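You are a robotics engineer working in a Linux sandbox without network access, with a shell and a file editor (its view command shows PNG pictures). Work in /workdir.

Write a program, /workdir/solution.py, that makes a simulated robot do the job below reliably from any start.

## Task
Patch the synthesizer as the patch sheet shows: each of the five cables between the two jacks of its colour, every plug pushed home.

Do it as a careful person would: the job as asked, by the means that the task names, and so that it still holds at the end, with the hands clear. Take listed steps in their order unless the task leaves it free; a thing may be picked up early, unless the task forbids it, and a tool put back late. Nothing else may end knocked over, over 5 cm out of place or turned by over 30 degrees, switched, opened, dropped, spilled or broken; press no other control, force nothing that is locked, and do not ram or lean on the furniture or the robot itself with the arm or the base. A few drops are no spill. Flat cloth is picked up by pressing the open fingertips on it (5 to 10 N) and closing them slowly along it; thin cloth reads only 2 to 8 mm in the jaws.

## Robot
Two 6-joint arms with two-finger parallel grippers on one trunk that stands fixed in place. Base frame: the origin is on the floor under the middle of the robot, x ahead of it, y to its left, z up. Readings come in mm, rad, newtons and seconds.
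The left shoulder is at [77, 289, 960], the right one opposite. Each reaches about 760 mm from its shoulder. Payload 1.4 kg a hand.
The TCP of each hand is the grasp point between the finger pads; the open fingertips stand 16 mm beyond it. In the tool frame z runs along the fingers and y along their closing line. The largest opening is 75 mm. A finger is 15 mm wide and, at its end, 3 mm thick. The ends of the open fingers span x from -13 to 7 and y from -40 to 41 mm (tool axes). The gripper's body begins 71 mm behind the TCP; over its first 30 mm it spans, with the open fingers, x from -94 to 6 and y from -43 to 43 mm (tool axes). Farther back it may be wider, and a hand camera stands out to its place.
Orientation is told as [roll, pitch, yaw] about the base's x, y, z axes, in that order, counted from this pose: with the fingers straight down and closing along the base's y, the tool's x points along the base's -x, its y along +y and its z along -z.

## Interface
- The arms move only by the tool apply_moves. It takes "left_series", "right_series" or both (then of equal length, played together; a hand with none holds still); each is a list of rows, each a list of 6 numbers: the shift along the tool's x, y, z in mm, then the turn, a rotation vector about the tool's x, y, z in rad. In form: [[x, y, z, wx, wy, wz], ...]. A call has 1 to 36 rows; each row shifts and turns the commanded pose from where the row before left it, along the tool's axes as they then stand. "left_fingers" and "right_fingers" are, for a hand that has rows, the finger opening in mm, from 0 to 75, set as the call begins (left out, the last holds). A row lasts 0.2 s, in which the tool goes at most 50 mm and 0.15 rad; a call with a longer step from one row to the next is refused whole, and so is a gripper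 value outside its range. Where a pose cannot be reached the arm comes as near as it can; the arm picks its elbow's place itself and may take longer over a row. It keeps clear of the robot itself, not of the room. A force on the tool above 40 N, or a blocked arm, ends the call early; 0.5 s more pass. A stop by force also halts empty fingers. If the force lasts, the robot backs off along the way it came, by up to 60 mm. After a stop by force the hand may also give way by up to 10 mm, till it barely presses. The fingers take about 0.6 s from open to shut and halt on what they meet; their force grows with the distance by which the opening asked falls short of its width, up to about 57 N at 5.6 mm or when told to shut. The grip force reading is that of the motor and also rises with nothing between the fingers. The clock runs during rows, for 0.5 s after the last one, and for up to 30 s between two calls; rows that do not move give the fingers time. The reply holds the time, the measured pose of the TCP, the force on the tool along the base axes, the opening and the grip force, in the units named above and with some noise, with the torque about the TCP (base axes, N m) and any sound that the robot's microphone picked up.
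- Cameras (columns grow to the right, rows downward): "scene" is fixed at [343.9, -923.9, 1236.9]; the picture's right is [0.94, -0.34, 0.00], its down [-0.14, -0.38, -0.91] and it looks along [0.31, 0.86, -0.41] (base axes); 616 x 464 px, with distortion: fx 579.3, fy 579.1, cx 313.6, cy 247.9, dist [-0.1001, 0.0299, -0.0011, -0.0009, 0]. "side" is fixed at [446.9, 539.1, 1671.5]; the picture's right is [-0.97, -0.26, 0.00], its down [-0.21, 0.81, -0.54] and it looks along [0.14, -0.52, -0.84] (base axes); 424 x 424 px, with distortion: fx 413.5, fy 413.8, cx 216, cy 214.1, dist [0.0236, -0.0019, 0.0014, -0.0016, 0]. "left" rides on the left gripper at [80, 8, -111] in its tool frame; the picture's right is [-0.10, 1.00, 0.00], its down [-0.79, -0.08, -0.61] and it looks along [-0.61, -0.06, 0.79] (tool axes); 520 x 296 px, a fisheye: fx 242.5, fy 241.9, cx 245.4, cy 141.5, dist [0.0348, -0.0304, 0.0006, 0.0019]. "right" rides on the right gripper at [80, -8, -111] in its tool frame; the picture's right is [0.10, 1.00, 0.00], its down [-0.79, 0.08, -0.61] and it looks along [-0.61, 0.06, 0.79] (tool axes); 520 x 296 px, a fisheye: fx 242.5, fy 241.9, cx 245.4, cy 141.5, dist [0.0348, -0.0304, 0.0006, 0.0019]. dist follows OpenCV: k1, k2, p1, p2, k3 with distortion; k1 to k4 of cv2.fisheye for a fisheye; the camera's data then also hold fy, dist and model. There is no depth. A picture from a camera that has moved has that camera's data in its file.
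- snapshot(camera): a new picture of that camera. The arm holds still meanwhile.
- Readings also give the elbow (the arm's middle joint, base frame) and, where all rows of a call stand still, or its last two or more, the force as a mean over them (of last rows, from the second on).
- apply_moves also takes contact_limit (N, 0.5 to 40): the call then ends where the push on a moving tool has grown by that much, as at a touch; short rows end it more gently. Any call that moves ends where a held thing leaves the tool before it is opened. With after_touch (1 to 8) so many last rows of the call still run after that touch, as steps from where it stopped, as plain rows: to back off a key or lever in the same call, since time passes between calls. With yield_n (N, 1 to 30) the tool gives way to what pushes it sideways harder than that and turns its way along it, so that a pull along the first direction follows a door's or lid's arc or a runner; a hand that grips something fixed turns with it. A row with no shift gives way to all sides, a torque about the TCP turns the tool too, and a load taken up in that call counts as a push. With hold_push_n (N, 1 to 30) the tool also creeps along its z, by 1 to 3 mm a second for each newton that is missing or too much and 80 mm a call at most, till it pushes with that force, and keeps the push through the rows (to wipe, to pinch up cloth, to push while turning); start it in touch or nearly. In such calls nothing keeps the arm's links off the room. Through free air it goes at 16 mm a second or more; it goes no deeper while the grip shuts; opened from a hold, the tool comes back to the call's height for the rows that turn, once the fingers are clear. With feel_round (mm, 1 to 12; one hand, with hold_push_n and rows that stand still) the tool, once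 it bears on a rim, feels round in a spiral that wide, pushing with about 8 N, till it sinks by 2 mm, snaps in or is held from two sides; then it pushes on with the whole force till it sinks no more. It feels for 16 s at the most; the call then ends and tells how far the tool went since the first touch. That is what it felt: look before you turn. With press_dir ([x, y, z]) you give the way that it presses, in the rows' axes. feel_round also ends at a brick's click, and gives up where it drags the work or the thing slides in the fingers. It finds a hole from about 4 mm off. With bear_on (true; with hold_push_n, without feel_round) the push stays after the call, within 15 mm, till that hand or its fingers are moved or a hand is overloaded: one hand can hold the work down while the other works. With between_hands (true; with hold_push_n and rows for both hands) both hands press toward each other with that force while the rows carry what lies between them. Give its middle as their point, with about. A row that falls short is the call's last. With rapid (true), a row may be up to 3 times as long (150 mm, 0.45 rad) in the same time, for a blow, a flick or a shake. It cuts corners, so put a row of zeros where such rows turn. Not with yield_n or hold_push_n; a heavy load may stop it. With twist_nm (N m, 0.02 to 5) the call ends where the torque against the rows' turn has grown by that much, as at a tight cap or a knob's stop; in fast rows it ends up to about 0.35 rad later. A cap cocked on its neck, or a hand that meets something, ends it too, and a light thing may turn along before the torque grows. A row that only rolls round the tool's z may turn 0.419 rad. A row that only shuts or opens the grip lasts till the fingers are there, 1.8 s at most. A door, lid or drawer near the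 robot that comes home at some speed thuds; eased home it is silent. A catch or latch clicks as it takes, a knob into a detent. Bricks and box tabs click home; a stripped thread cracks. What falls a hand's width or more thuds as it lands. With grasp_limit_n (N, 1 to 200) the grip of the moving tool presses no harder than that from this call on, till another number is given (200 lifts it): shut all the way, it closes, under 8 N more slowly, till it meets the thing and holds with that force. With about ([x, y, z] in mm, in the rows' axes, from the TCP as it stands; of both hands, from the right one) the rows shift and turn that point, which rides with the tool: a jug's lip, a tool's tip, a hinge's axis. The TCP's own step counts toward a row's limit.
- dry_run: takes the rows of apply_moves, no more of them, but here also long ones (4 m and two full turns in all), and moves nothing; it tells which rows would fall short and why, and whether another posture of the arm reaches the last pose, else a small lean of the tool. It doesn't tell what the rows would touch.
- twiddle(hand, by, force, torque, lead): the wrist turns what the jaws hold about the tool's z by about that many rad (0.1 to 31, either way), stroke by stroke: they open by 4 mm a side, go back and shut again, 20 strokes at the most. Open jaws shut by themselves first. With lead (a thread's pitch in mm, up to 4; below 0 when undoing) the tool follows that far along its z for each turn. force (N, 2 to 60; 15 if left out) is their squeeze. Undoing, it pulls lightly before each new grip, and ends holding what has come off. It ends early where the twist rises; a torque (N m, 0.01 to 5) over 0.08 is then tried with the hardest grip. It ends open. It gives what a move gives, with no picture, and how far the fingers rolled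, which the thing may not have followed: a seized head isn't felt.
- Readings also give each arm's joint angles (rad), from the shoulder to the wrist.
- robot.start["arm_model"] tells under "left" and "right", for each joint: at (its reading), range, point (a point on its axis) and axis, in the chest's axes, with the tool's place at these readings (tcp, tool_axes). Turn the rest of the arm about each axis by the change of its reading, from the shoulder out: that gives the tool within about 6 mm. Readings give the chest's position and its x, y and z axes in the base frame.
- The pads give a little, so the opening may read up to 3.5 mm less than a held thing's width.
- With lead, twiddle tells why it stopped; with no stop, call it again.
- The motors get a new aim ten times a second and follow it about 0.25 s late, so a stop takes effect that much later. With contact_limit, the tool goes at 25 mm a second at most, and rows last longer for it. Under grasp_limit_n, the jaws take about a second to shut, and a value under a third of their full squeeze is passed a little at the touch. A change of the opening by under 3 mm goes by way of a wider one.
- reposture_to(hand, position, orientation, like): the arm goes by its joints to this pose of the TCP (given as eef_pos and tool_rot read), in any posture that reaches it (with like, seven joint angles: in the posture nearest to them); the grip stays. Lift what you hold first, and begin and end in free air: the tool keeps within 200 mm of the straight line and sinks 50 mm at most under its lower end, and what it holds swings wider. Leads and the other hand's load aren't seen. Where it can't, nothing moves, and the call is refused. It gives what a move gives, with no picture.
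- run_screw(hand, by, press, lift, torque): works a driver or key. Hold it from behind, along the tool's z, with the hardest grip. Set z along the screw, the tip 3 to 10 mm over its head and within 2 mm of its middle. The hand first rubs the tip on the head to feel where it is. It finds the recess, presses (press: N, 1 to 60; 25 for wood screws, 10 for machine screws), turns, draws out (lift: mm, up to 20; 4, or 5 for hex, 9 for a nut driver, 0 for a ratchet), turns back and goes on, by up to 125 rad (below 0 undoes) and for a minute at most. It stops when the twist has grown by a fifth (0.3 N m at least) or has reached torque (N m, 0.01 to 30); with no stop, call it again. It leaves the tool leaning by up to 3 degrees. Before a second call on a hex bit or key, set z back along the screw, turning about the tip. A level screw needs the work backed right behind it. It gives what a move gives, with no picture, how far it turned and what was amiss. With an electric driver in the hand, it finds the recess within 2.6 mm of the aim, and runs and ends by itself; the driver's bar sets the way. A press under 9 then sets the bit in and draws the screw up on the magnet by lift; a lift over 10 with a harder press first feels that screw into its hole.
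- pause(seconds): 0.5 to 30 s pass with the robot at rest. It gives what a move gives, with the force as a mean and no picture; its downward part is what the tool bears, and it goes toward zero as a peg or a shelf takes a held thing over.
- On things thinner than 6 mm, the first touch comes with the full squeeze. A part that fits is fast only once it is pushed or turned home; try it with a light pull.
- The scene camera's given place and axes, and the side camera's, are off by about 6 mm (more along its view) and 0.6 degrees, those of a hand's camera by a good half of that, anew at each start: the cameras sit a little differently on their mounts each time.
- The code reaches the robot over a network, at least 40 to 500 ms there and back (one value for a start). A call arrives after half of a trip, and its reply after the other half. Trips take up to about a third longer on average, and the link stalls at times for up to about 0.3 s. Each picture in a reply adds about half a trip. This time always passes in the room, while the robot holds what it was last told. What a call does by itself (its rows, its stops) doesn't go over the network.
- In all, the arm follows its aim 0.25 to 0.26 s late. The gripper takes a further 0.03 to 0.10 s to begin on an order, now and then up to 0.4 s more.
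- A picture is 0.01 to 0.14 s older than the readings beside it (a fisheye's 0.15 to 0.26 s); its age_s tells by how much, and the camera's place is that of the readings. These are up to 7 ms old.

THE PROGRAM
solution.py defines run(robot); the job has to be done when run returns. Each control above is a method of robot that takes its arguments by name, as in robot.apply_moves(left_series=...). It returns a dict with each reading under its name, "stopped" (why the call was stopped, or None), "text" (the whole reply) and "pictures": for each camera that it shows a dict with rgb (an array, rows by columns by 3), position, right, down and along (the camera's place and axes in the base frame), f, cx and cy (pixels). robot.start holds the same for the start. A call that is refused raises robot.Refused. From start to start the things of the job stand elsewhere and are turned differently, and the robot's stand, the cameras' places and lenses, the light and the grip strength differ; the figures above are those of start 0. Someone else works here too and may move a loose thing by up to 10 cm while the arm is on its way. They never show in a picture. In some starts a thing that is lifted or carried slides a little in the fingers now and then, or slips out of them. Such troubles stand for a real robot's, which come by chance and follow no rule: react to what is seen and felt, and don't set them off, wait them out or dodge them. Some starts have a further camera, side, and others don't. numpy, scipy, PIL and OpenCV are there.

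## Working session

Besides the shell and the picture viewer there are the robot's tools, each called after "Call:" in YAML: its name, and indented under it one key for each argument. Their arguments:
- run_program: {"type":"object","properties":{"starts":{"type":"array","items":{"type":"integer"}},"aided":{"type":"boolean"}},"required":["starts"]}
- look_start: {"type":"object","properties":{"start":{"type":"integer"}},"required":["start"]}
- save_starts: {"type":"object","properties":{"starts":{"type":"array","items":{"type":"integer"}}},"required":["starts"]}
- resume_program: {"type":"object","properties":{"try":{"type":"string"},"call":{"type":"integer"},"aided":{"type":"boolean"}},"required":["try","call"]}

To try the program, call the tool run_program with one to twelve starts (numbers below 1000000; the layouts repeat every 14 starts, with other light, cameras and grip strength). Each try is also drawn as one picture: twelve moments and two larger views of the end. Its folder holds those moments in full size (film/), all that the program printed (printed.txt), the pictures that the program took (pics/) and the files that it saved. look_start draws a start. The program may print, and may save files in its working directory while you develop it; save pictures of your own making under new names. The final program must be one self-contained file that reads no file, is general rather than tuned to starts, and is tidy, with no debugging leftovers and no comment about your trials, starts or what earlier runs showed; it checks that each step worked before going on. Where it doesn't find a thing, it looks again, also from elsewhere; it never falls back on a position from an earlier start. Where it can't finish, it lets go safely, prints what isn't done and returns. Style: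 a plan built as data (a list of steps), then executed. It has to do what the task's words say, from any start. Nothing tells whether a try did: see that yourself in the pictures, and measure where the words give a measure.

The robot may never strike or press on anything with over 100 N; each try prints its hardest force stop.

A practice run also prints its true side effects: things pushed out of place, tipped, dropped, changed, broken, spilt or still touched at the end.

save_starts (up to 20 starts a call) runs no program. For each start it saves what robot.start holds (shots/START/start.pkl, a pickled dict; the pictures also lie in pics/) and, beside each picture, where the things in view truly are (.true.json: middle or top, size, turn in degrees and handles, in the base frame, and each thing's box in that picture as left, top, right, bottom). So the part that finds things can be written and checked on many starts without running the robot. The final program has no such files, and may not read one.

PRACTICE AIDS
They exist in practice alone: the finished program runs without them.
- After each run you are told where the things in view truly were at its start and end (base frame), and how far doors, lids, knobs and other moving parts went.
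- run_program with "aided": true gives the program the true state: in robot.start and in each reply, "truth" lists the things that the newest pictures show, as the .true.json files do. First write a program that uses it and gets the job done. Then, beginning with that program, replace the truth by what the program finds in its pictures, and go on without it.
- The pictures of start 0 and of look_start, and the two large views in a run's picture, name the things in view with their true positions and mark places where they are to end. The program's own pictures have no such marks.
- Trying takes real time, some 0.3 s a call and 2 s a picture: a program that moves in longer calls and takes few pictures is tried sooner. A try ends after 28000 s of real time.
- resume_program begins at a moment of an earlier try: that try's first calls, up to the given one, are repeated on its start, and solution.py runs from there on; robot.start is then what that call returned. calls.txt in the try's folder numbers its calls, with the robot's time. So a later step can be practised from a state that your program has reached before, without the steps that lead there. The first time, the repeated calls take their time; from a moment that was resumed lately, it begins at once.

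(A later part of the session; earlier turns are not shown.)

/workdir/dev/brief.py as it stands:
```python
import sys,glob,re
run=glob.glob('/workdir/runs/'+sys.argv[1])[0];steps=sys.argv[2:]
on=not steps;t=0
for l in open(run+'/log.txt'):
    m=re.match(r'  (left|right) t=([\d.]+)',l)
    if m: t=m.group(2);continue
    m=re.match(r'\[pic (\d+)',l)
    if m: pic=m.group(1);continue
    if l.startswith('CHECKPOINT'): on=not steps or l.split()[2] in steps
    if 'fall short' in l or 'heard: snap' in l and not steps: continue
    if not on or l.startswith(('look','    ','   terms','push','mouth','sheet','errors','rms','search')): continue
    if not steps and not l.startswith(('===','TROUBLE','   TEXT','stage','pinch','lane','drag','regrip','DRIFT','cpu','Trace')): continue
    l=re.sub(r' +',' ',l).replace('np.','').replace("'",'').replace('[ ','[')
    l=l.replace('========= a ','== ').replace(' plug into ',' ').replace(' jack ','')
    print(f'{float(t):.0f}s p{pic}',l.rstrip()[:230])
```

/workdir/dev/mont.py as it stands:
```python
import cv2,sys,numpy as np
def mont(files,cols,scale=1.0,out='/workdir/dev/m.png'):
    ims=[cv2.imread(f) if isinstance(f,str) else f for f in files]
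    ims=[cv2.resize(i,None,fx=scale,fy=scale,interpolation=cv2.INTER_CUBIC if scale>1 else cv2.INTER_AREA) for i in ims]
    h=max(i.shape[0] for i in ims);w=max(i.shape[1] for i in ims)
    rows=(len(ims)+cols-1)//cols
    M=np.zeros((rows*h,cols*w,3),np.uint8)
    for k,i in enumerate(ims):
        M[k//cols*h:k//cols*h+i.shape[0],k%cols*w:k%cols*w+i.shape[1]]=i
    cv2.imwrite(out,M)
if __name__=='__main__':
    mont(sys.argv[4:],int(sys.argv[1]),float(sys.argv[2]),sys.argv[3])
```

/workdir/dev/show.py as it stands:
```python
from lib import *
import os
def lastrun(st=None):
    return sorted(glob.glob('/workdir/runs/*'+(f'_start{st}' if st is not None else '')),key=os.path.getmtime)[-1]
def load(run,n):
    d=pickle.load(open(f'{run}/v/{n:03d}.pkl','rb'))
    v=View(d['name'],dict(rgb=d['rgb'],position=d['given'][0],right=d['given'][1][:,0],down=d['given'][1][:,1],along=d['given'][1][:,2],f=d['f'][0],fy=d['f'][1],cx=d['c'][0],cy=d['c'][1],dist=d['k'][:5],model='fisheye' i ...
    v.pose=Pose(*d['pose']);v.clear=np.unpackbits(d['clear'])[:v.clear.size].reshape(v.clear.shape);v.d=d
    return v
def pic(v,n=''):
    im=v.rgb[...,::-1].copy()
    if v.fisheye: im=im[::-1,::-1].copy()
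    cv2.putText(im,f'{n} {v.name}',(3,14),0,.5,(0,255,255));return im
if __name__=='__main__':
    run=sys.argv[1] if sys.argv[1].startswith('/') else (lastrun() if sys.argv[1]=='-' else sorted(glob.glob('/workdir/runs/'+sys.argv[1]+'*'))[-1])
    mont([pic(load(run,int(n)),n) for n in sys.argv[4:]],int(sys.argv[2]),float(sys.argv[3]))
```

```bash
cd /workdir && cat dev/lib.py; cat > dev/t34.py <<'E'
from offline import *
ims=[]
for r,ns in (('015_start2',(62,63,64)),('015_start6',(55,56,57)),('015_start6',(144,145,146)),('015_start11',(111,112,113))):
    run='/workdir/runs/'+r
    for n in ns: ims.append(pic(load(run,n),f'{r} {n}'))
mont(ims,3,1)
E
cd dev && python t34.py; grep -n -A9 "pic 63 right" ../runs/015_start2/log.txt | cut -c1-200
```

```text
import glob,pickle,time,sys,json
for _f in sorted(glob.glob('/workdir/src/[a-y]_*.py')): exec(compile(open(_f).read(),_f,'exec'))
from mont import mont
np.set_printoptions(precision=2,suppress=True,linewidth=170)
def toolpose(s,h): return Pose(s[h+'_eef_pos'],Rotation.from_euler('xyz',s[h+'_tool_rot']).as_matrix()@DOWN_POSE)
417:[pic 63 right]
418-refit by [ 1.4 -1.6  1.8] turn -2 evidence 0.76 [0.9 1.  0.1 1. ]
419-  right t=382.1 rows=6 at=[535.7 -78.  841.4] err=[-1.1 -1.1  0.6] F=[-1.7 -0.2  1.7] w=27.9 {} 
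420-  right t=383.6 rows=5 at=[537.9 -76.7 832.3] err=[-1.7 -1.1 -0.7] F=[-3.1 -1.1 -0.4] w=27.9 {} 
421-set down off by [-0.9 -0.3 -0.7  0.1  0.3  0.5]
422-  right t=385.4 rows=5 at=[539.2 -76.2 830.8] err=[-0.3 -0.5 -2.1] F=[1.2 0.6 1.2] w=0.0 {'right_fingers': 0.0} 
423-  right t=387.2 rows=5 at=[539.5 -76.3 830.6] err=[-0.  -0.7 -2.4] F=[3.2 1.7 0.2] w=27.9 {'right_fingers': 28.0} 
424-  right t=388.7 rows=5 at=[528.7 -79.8 867.1] err=[-0.1 -0.8 -4.6] F=[ 2.2  2.  -0.8] w=27.9 {} 
425-TROUBLE the plug's body is not in the jaws (they read 0.0 mm)
426-brushing route 8
```

View /workdir/dev/m.png

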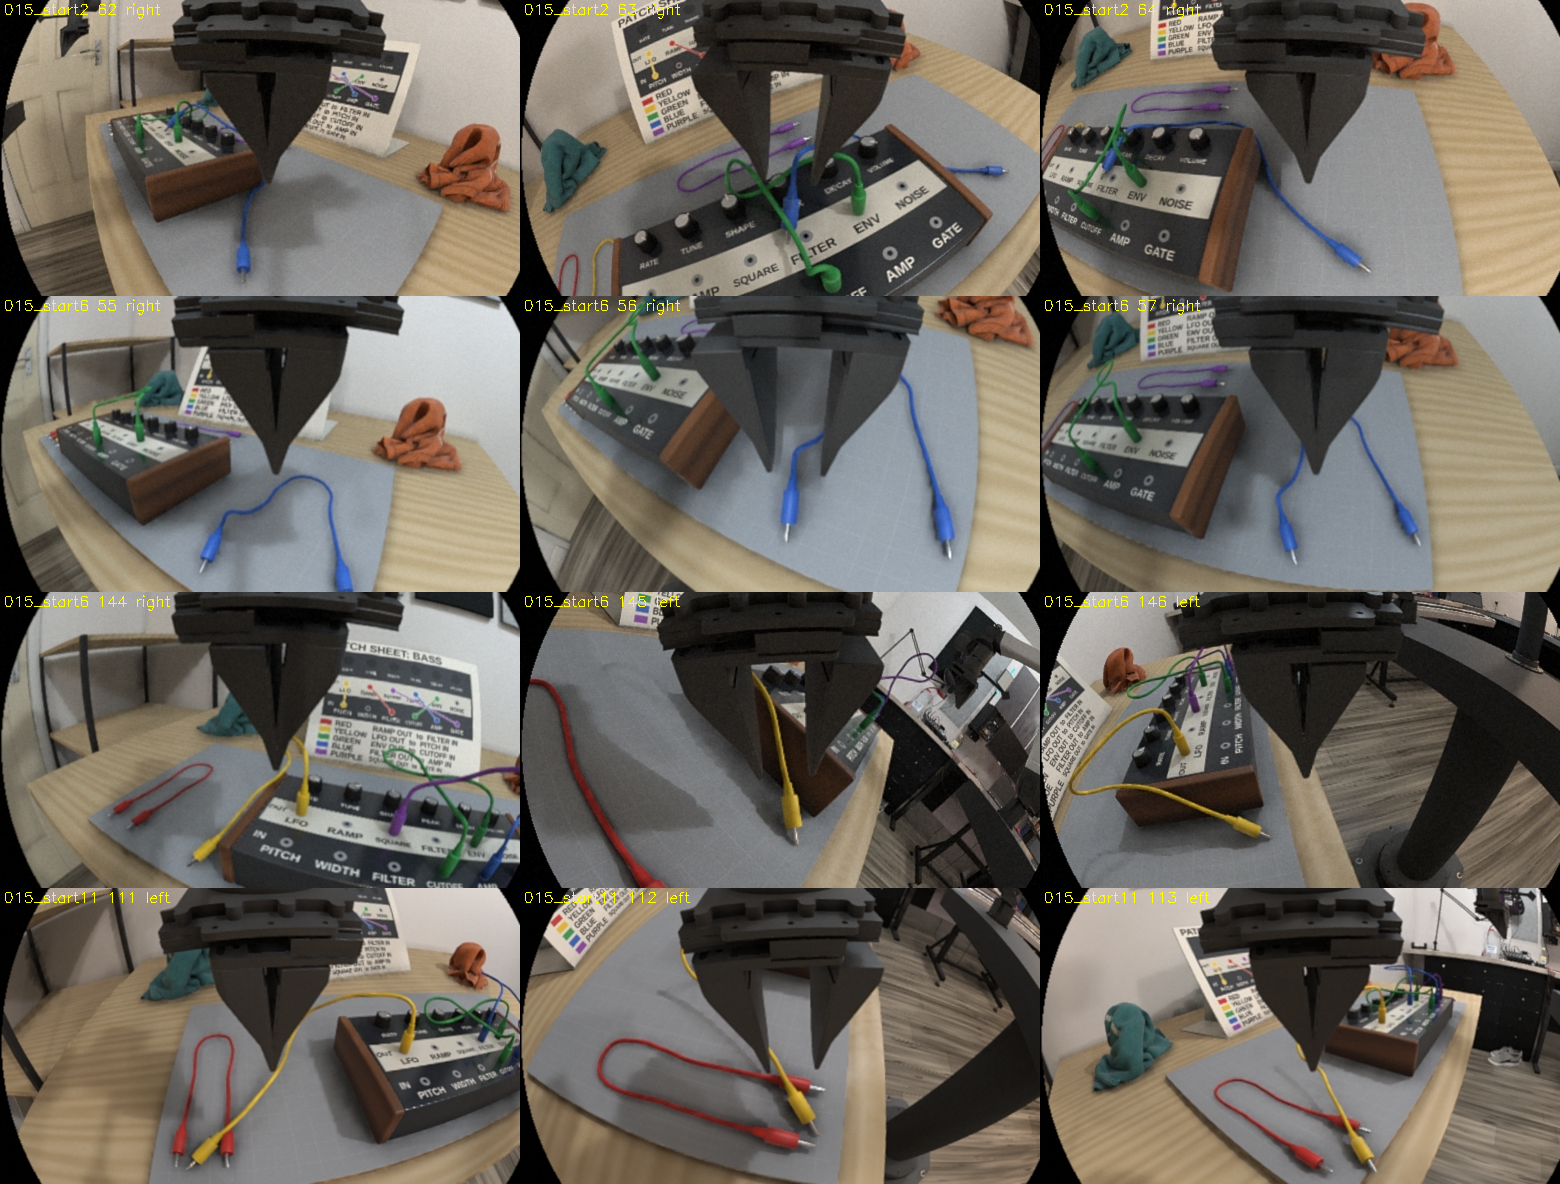

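```bash
cd /workdir/dev && cat > t35.py <<'E'
from offline import *
ims=[]
for r,ns in (('015_start11',range(75,81)),('015_start0',range(80,86))):
    run='/workdir/runs/'+r
    for n in ns: ims.append(cv2.resize(pic(load(run,n),f'{r} {n}'),(400,280)))
mont(ims,4,1)
E
python t35.py; python brief.py 015_start11 4 5 | grep -v "hold\|INHAND" | cut -c1-220; python brief.py 015_start0 4 5 | grep LYING | cut -c1-220
```

```text
520s p69 CHECKPOINT 350 4
520s p69 == purple IN6
538s p71 LYING purple [[163.1 -75.4 -45.4] head 94 rise 1 ev 1.6, [206.4 -76. -45.4] head 92 rise 0 ev 1.6] TRUE [[165. -78. -45.5] head 90 rise 0, [209. -78. -45.5] head 90 rise 0]
538s p71 grasp right lean -80 roll -25 skew 0 bite 2.7 direct False cost 12.5 room 7.6 open 28.0
538s p71 grasp right lean -80 roll -35 skew 0 bite 1.1 direct False cost 13.3 room 24.5 open 28.0
556s p73 trace 45 (float64(181.67957101282113), array([188.1, 104.7, -49.5]))
566s p73 brushing route 8
574s p74 refit by [-0.3 0.3 -0.4] turn -4 evidence 0.77 [1. 0.9 0. 0.9]
579s p74 set down off by [-3.9 -1.5 -1.3 -0.1 1.1 0.2]
583s p75 stage cost 8.4 at [-55. -370. -45.5] heading 60
583s p75 brushing route 8
605s p78 set down off by [0.1 -0.1 3.3 -0.2 -0.1 -0.1]
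621s p81 LYING purple [[-61.8 -376.5 -45.1] head 95 rise 1 ev 1.7, [-40.4 -400.2 -51. ] head 75 rise -0 ev 1.6] TRUE [[-62.2 -379. -44.2] head 96 rise 9, [-41.6 -403.1 -50.2] head 79 rise 9]
621s p81 grasp right lean 65 roll 0 skew 0 bite 6.0 direct True cost 1.1 room 22.9 open 28.0
628s p82 refit by [-1.6 -3.8 1.7] turn 3 evidence 0.98 [1. 1. 0. 1.]
632s p82 set down off by [-0.4 -0.7 0.7 -0.1 0.1 -0.5]
677s p88 enter tip [0.9 -0.2 -5.6] [0.4 -1. 2.7]
677s p89 seen depth 5.647831893089688
683s p89  TEXT [heard: snap]
694s p90 gap (IN, 5) 2.3 evidence 0.11 of 1
694s p90  TRUE gap 1.0 tilt 1
704s p91 gap (IN, 5) 0.6 evidence 0.62 of 2
704s p91  TRUE gap 1.0 tilt 1
704s p91 CHECKPOINT 453 5
704s p91 == purple OUT3
721s p93 LYING purple [[-44.3 -400. -51.7] head 71 rise 4 ev 1.6] TRUE [[-46. -121. 13.5] head -13 rise 89, [-44.9 -403.1 -51.9] head 86 rise 17]
721s p93 TROUBLE no hand gets at the purple plug
725s p93 == purple OUT3
735s p95 LYING purple [[-44.4 -400.3 -52.4] head 72 rise 7 ev 1.6] TRUE [[-46. -121. 13.5] head -13 rise 89, [-44.9 -403.1 -51.9] head 86 rise 17]
735s p95 TROUBLE no hand gets at the purple plug
509s p76 LYING purple [[162.8 -76.1 -45. ] head 94 rise 2 ev 1.8, [206.3 -76.3 -45.3] head 92 rise 1 ev 1.6] TRUE [[165. -78. -45.5] head 90 rise 0, [209. -78. -45.5] head 90 rise 0]
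581s p87 LYING purple [[-52.5 -360.4 -44. ] head 68 rise 8 ev 2.0] TRUE [[-53.3 -364.1 -44.2] head 70 rise 8, [114.6 -66.1 -32. ] head -175 rise 47]
682s p100 LYING purple [] TRUE [[-48. -120. 12.5] head 23 rise 89, [116.6 -71.4 -34.2] head -67 rise 41]
692s p102 LYING purple [] TRUE [[-48. -120. 12.5] head 23 rise 89, [116.6 -71.4 -34.2] head -67 rise 41]
707s p104 LYING purple [] TRUE [[-48. -120. 12.5] head 23 rise 89, [116.6 -71.4 -34.2] head -67 rise 41]
724s p106 LYING purple [] TRUE [[-48. -120. 12.5] head 23 rise 89, [116.6 -71.4 -34.2] head -67 rise 41]
743s p108 LYING purple [[116.5 -73.8 -37.7] head -134 rise 30 ev 1.4] TRUE [[-48. -120. 12.5] head 23 rise 89, [116.6 -71.4 -34.2] head -67 rise 41]
775s p111 LYING purple [[112.1 -69.4 -33.2] head -157 rise 40 ev 1.4] TRUE [[-48. -120. 12.5] head 23 rise 89, [116.6 -71.4 -34.2] head -67 rise 41]
```

View /workdir/dev/m.png

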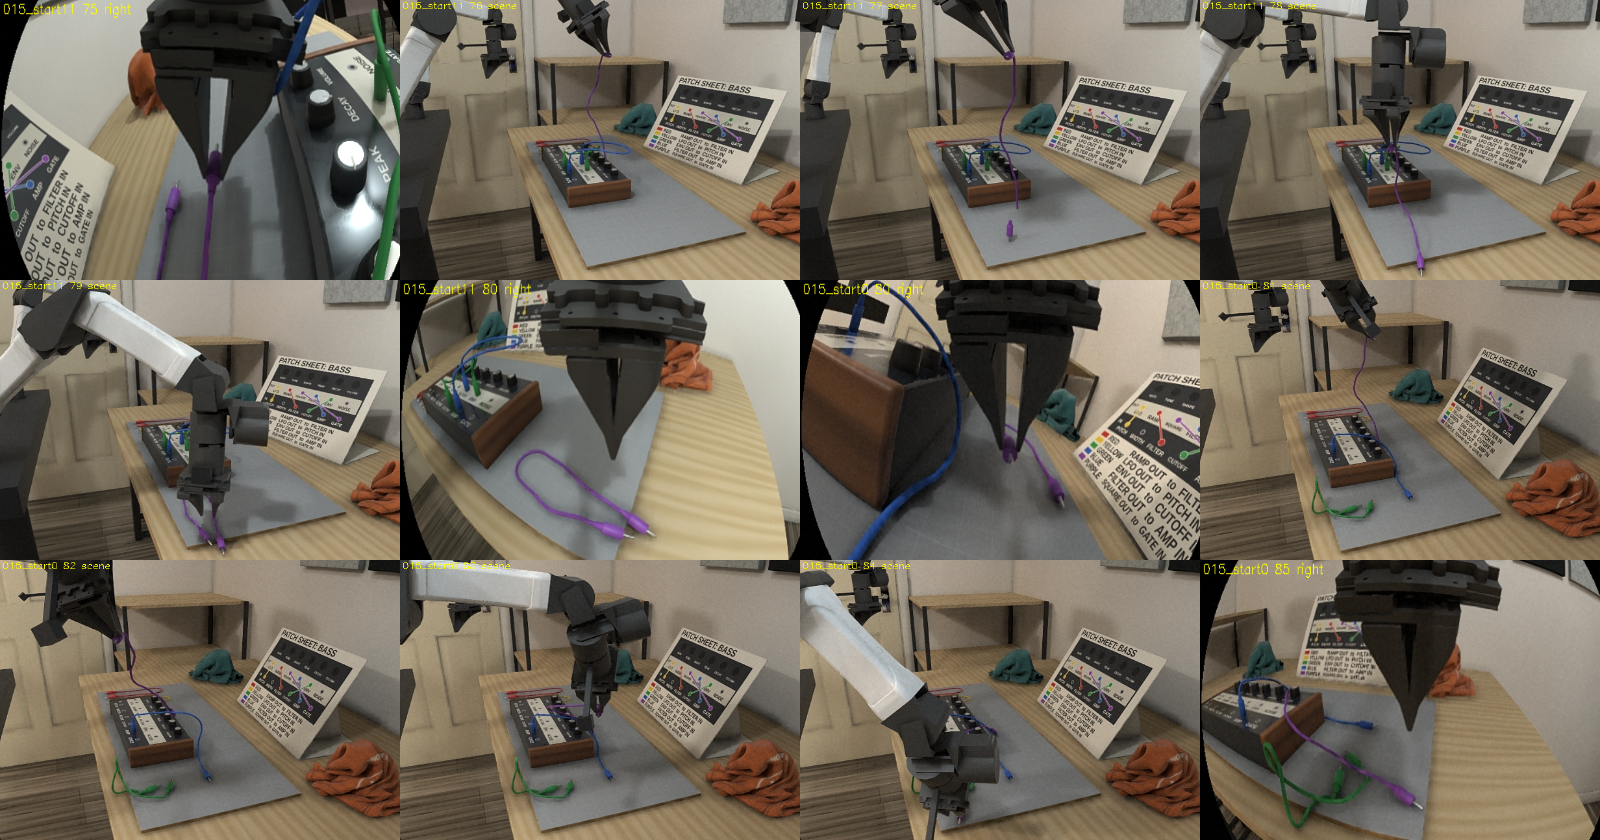

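```bash
cd /workdir/dev && cat mock.py t30.py; grep -h "^errors\|^panel" ../runs/015_*/log.txt | cut -c1-200
```

```text
from lib import *
import os
os.makedirs('/tmp/mock',exist_ok=True);os.chdir('/tmp/mock')
if os.path.exists('log.txt'): os.remove('log.txt')
import lib
exec(open('/workdir/dev/devhooks.py').read(),lib.__dict__)
from lib import *
from lib import _TRUTH
class Mock:
    Refused=RuntimeError
    def __init__(s,st):
        s.start=pickle.load(open(f'/workdir/shots/{st}/start.pkl','rb'));s.t=0
        s.pose={h:toolpose(s.start,h) for h in HANDS};s.w={h:75. for h in HANDS}
        s.mount={h:s.pose[h].inv()@View(h,s.start['pictures'][h]).given for h in HANDS}
        for c in s.start['pictures']:
            for t in json.load(open(f'/workdir/shots/{st}/pics/000_{c}.true.json'))['things']:
                if 'synth' in t['name']: s.panel=Pose(np.array(t['centre'])+[0,0,17],rot([0,0,rad(t['yaw']+90)]))@Pose([-2,0,0])
        if not hasattr(s,'panel'): s.panel=Pose([523,-50,794])
        s.tex=cv2.imread('/workdir/dev/face0.png')[::-1,::-1].copy()
    def reply(s):
        r=dict(t=round(s.t,1),stopped=None,text='',pictures={})
        for h in HANDS:
            q=inverse(h,s.pose[h])[0];m=-1 if h=='left' else 1
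            r[h+'_eef_pos']=s.pose[h].p;r[h+'_tool_rot']=Rotation.from_matrix(s.pose[h].R@DOWN_POSE.T).as_euler('xyz');r[h+'_ft_force']=[0,0,0];r[h+'_gripper_width']=s.w[h]
            r[h+'_joint angles']=[m*q[0],q[1],0,q[2],q[3],np.pi/2-m*q[4],m*q[5]]
        return r
    def apply_moves(s,**k):
        for h in HANDS:
            for row in k.get(h+'_series',[]):
                assert norm(row[:3])<=50 and norm(row[3:])<=.15
                s.pose[h]=s.pose[h]@Pose(row[:3],rot(row[3:]));s.t+=.2
            if h+'_fingers' in k: s.w[h]=k[h+'_fingers']
        s.t+=.5
        return s.reply()
    def dry_run(s,**k): return dict(text='every row is in reach')
    def reposture_to(s,hand,position,orientation,like=None):
        s.pose[hand]=Pose(position,Rotation.from_euler('xyz',orientation).as_matrix()@DOWN_POSE);return s.reply()
    def snapshot(s,camera):
        d=dict(s.start['pictures'][camera])
        if camera in HANDS:
            c=s.pose[camera]@s.mount[camera];d.update(position=c.p,right=c.R[:,0],down=c.R[:,1],along=c.R[:,2])
            v=View(camera,d);uv=np.stack(np.meshgrid(np.arange(1040),np.arange(592)),-1)/2-.25
            P=(s.panel.inv()@v.on_level(uv,s.panel.p[2])).astype(np.float32)
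            d['rgb']=cv2.resize(cv2.remap(s.tex,(P[...,1]-FACE_Y[0])*2-.5,(P[...,0]-FACE_X[0])*2-.5,cv2.INTER_LINEAR,borderValue=(90,90,90)),(520,296),interpolation=cv2.INTER_AREA)
        return dict(pictures={camera:d},text='')
from mock import *
import lib
lib.log=lambda *a:print('     ',*a)
def hairpin(o,a,n):
    pts=[o+a*s+n*sg*(22-6*max(0,s-100)/60) for sg in (-1,1) for s in np.arange(35,165,8)]
    tg=[a]*len(pts)
    for ph in rad(np.arange(-90,91,30)):
        pts.append(o+a*(170+16*np.cos(ph))+n*16*np.sin(ph));tg.append(-a*np.sin(ph)+n*np.cos(ph))
    return np.array(pts),np.array(tg)
X,Y=np.eye(3)[:2];Z=2-PANEL_HEIGHT
rng=np.random.default_rng(int(sys.argv[1]))
for st in map(int,sys.argv[2:]):
    m=Mock(st);b=Patcher(m);b.panel=m.panel.shifted(1.5*UP);P=b.panel
    if int(sys.argv[1]):
        for a in b.arms.values(): a.believe(np.r_[0,0,0,rad(2.7)*rng.normal(size=3).clip(-2,2),np.zeros(12)])
    print('start',st,P.p,round(np.degrees(azimuth(P.R[:,0]))),[a.shift for a in b.arms.values()])
    cab={'purple':(np.array([187,-78,Z]),Y,X,('OUT',2))}
    if st==8: cab.update(yellow=(np.array([-53,240,Z]),X,Y,('OUT',0)),red=(np.array([-53,335,Z]),X,Y,('OUT',1)))
    if st==12: cab.update(green=(np.array([-53,-240,Z]),X,Y,('OUT',4)),blue=(np.array([-53,-335,Z]),X,Y,('OUT',3)))
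    for c,(o,a,n,j) in cab.items():
        t=time.time();print('  ',c)
        pts,tg=hairpin(o,a,n);pts=P@pts;tg=tg@P.R.T;plugs=[Plug(P@(o+sg*22*n+4*UP),P.R@a) for sg in (-1,1)]
        d=cdist(pts,[p.middle for p in plugs]).min(1);off=d.max()-d;s=b.seating_costs(j)
        gs=[b.choose_grasp(p,s) for p in plugs]
        pinch=b.choose_pinch(pts,tg,off)
        if pinch: b.choose_lane(pinch,b.stages_for(c,s,pinch.tool.p)[0])
        else: b.choose_drag(pts,off)
        print('       time',round(time.time()-t,1))
errors left [-0.   0.   0.2 -1.3 -0.1 -0.1] [ 1.5  0.3 -4.5] [-0.1 -0.1 -0.  -0.   0.2  0.2] [-0.9 -0.3  0.1] [-6.5  0.   1.1]
errors right [-0.2  0.1  0.2  1.5  1.8  5.9] [2.3 0.9 0. ] [ 0.2 -0.2  0.   0.   0.1  0.1] [0.6 0.2 0. ] [ 6.6 -9.6 -1.4]
panel [524.2  -6.6 795.3] 0.15196513262083836 TRUE [526.   -5.  795.5]
errors left [ 0.2  0.1 -0.   3.2 -1.1 -2.8] [-0.7  2.7 -3. ] [ 0.1 -0.2 -0.1  0.1  0.1  0.1] [ 1.1 -0.3 -0.2] [14.2  5.1 -3.1]
errors right [ 0.1  0.2  0.   2.1 -2.7 -0.3] [ 1.9 -1.4 -2.7] [-0.2 -0.5  0.   0.2 -0.   0. ] [-1.3  0.3  0.2] [ 7.4  8.5 -1.7]
panel [526.2  56.6 794.5] 2.9808453868629 TRUE [526.   55.9 795.5]
errors left [-0.1 -0.  -0.  -3.6  0.3 -1. ] [-0.6  1.  -4.2] [-0.1 -0.1 -0.1  0.1  0.1  0.2] [-0.6 -0.6  0.4] [-15.7  -0.7   2.7]
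errors right [-0.   0.1 -0.  -5.3 -0.6 -2.7] [ 4.3 -0.1 -1. ] [ 0.6 -0.1 -0.  -0.1  0.   0.2] [ 0.7  0.6 -0.2] [-21.8   4.5   2.8]
panel [521.2 -44.6 795.2] -0.4457527107118873 TRUE [520.  -44.  795.5]
errors left [ 0.   0.1  0.1 -1.2  0.1 -1. ] [ 3.8 -1.3 -6.5] [0.  0.  0.  0.1 0.2 0.2] [ 1.1  1.  -0.8] [-4.   1.7  0. ]
errors right [ 0.3  0.1  0.  -1.1 -3.1 -0.1] [ 0.3  1.1 -3.9] [-0.2 -0.4 -0.   0.2  0.   0. ] [-1.1 -1.   0.9] [-5.8  8.   1.5]
panel [ 522.5 -150.6  794.7] -0.3391055054869278 TRUE [ 523.  -150.   795.5]
errors left [ 0.1 -0.  -0.  -2.4 -0.   1. ] [ 5.5 -0.8 -1.1] [-0.  -0.1  0.   0.   0.1  0.4] [ 0.4  0.1 -0.4] [-9.9 -0.5  1.2]
errors right [-0.1 -0.   0.1  3.   1.2 -2.3] [-5.9 -3.8  5.7] [ 0.3 -0.   0.1  0.   0.1  0.1] [-0.2 -0.2  0.5] [12.1 -1.8 -2.1]
panel [465.7 -93.7 798.1] 44.92423232804158 TRUE [466.6 -94.4 795.5]
errors left [-0.  -0.  -0.   5.2 -0.1 -2.8] [ 1.6 -0.8 -2.2] [-0.1 -0.2  0.  -0.2  0.   0. ] [-0.4  0.4  0.3] [21.1  2.7 -4.6]
errors right [-0.1  0.1  0.2  0.4 -1.3 -2.9] [ 1.8 -0.1 -3.1] [ 0.5 -0.5 -0.   0.1  0.2  0.3] [ 0.4 -0.4 -0.3] [ 2.1  5.7 -0.7]
panel [523.7 -50.5 795.3] -0.4949670593007231 TRUE [523.  -50.  795.5]
errors left [ 0.1 -0.   0.1  1.4 -0.1  3.5] [-2.9 -3.3 -0.4] [ 0.1 -0.1  0.1  0.1  0.1  0.2] [0.2 0.4 0. ] [ 6.1 -2.1 -1.1]
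errors right [ 0.   0.1  0.1 -0.6 -0.1  0.9] [-1.3  2.8  4.7] [ 0.1 -0.6 -0.1  0.2  0.   0. ] [-0.3 -0.2  0.1] [-2.6 -0.5  0.6]
panel [527.4 -87.4 797.9] 0.6092915535393496 TRUE [528.  -87.  795.5]
errors left [ 0.   0.1  0.   3.1 -0.3 -0.2] [ 2.4  2.4 -0.5] [-0.2 -0.5 -0.1 -0.  -0.   0.2] [0.2 0.9 0.8] [13.1  1.8 -2. ]
errors right [ 0.  -0.2  0.   1.7 -2.  -4.9] [-2.3  1.3  1. ] [-0.2 -0.4 -0.1 -0.   0.2  0.5] [-0.  -0.9 -0.7] [ 6.7  8.6 -2.3]
panel [464.9 100.7 798.2] -44.51132874677558 TRUE [463.6 100.4 795.5]
```

```bash
cd /workdir/dev && timeout 560 python t30.py 0 0 1 2 3 4 5 6 7 9 10 11 13 2>&1 | cut -c1-150 | grep -v "purple$"
```

```text
start 0 [526.   -5.  795.5] 0 [array([0., 0., 0.]), array([0., 0., 0.])]
      grasp right lean 140 roll -10 skew -24 bite 4.5 direct False cost 13.9 room 5.0 open 28.0
      grasp right lean 140 roll -25 skew -24 bite 2.4 direct False cost 14.9 room 15.5 open 28.0
      pinch left at [187.  108.  -51.5] tilt 52 yaw -39 cost 3.6 room 6
      lane cost 7.6 at [-35.  250.  -45.5] heading 45 yaw -45
       time 4.6
start 1 [523.  -50.  795.5] 0 [array([0., 0., 0.]), array([0., 0., 0.])]
      grasp right lean 140 roll -5 skew -24 bite 5.2 direct False cost 12.8 room 8.7 open 28.0
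      grasp right lean 130 roll -30 skew -12 bite 1.7 direct False cost 14.4 room 18.1 open 28.0
      pinch left at [187.  108.  -51.5] tilt 52 yaw -35 cost 3.8 room 4
      lane cost 7.5 at [-55.  250.  -45.5] heading 15 yaw -75
       time 4.2
start 2 [523.  -50.  795.5] 0 [array([0., 0., 0.]), array([0., 0., 0.])]
      grasp right lean 140 roll -5 skew -24 bite 5.2 direct False cost 12.8 room 8.7 open 28.0
      grasp right lean 130 roll -30 skew -12 bite 1.7 direct False cost 14.4 room 18.1 open 28.0
      pinch left at [187.  108.  -51.5] tilt 52 yaw -35 cost 3.8 room 4
      lane cost 7.5 at [-55.  250.  -45.5] heading 15 yaw -75
       time 4.3
start 3 [520.  -44.  795.5] 0 [array([0., 0., 0.]), array([0., 0., 0.])]
      grasp right lean 140 roll -5 skew -24 bite 5.2 direct False cost 12.8 room 8.7 open 28.0
      grasp right lean 120 roll -35 skew 0 bite 1.0 direct False cost 14.1 room 18.9 open 28.0
      pinch left at [187.  108.  -51.5] tilt 52 yaw -35 cost 4.0 room 3
      lane cost 7.5 at [-55.  250.  -45.5] heading 15 yaw -75
       time 4.2
start 4 [521.  -48.  795.5] 1 [array([0., 0., 0.]), array([0., 0., 0.])]
      grasp right lean 120 roll -25 skew 0 bite 2.4 direct False cost 13.1 room 11.2 open 28.0
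      grasp right lean -100 roll -35 skew -12 bite 1.0 direct False cost 14.7 room 13.4 open 28.0
      pinch left at [187.  108.  -51.5] tilt 52 yaw -35 cost 3.5 room 6
      lane cost 7.5 at [-55.  250.  -45.5] heading 15 yaw -74
       time 4.2
start 5 [522.  -48.  795.5] 1 [array([0., 0., 0.]), array([0., 0., 0.])]
      grasp right lean 120 roll -25 skew 0 bite 2.4 direct False cost 13.1 room 11.2 open 28.0
      grasp right lean -100 roll -35 skew -12 bite 1.0 direct False cost 14.7 room 13.4 open 28.0
      pinch left at [187.  108.  -51.5] tilt 52 yaw -35 cost 3.6 room 6
      lane cost 7.5 at [-55.  250.  -45.5] heading 15 yaw -74
       time 4.3
start 6 [528.  -87.  795.5] 1 [array([0., 0., 0.]), array([0., 0., 0.])]
      grasp right lean 120 roll -25 skew 0 bite 2.4 direct False cost 13.1 room 11.2 open 28.0
      grasp right lean -100 roll -35 skew -12 bite 1.0 direct False cost 14.7 room 13.4 open 28.0
       time 4.7
start 7 [523.  -50.  795.5] 0 [array([0., 0., 0.]), array([0., 0., 0.])]
      grasp right lean 140 roll -5 skew -24 bite 5.2 direct False cost 12.8 room 8.7 open 28.0
      grasp right lean 130 roll -30 skew -12 bite 1.7 direct False cost 14.4 room 18.1 open 28.0
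      pinch left at [187.  108.  -51.5] tilt 52 yaw -35 cost 3.8 room 4
      lane cost 7.5 at [-55.  250.  -45.5] heading 15 yaw -75
       time 4.3
start 9 [526.  -48.  795.5] 1 [array([0., 0., 0.]), array([0., 0., 0.])]
      grasp right lean 130 roll -25 skew 0 bite 2.4 direct False cost 13.3 room 11.0 open 28.0
      grasp right lean 120 roll -35 skew -12 bite 1.0 direct False cost 14.9 room 18.9 open 28.0
      pinch left at [187.  108.  -51.5] tilt 52 yaw -35 cost 3.6 room 5
      lane cost 7.5 at [-55.  250.  -45.5] heading 15 yaw -74
       time 4.2
start 10 [526.   55.9 795.5] 3 [array([0., 0., 0.]), array([0., 0., 0.])]
      pinch left at [195.  105.9 -51.5] tilt 48 yaw -34 cost 2.3 room 10
      lane cost 7.4 at [-35.  250.  -45.5] heading 30 yaw -57
       time 5.0
start 11 [ 523.  -150.   795.5] 0 [array([0., 0., 0.]), array([0., 0., 0.])]
      grasp right lean -80 roll -25 skew 0 bite 2.4 direct False cost 12.6 room 9.7 open 28.0
      grasp right lean -80 roll -35 skew 0 bite 1.0 direct False cost 13.4 room 24.5 open 28.0
       time 5.6
start 13 [523.  -50.  795.5] 0 [array([0., 0., 0.]), array([0., 0., 0.])]
      grasp right lean 140 roll -5 skew -24 bite 5.2 direct False cost 12.8 room 8.7 open 28.0
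      grasp right lean 130 roll -30 skew -12 bite 1.7 direct False cost 14.4 room 18.1 open 28.0
      pinch left at [187.  108.  -51.5] tilt 52 yaw -35 cost 3.8 room 4
      lane cost 7.5 at [-55.  250.  -45.5] heading 15 yaw -75
       time 4.2
```

```bash
cd /workdir/dev && ls ../runs/015_start2/film | head -20; cat > t35.py <<'E'
from offline import *
ims=[]
for r,ns in (('015_start12',(98,99,100,126,127,139)),('015_start2',(114,115,116,123,156,165))):
    run='/workdir/runs/'+r
    for n in ns: ims.append(cv2.resize(pic(load(run,n),f'{r} {n}'),(520,296)))
mont(ims,3,1)
E
python t35.py
```

```text
00_0s.png
01_51s.png
02_110s.png
03_180s.png
04_282s.png
05_426s.png
06_580s.png
07_598s.png
08_745s.png
09_916s.png
10_1130s.png
11_1329s.png
```

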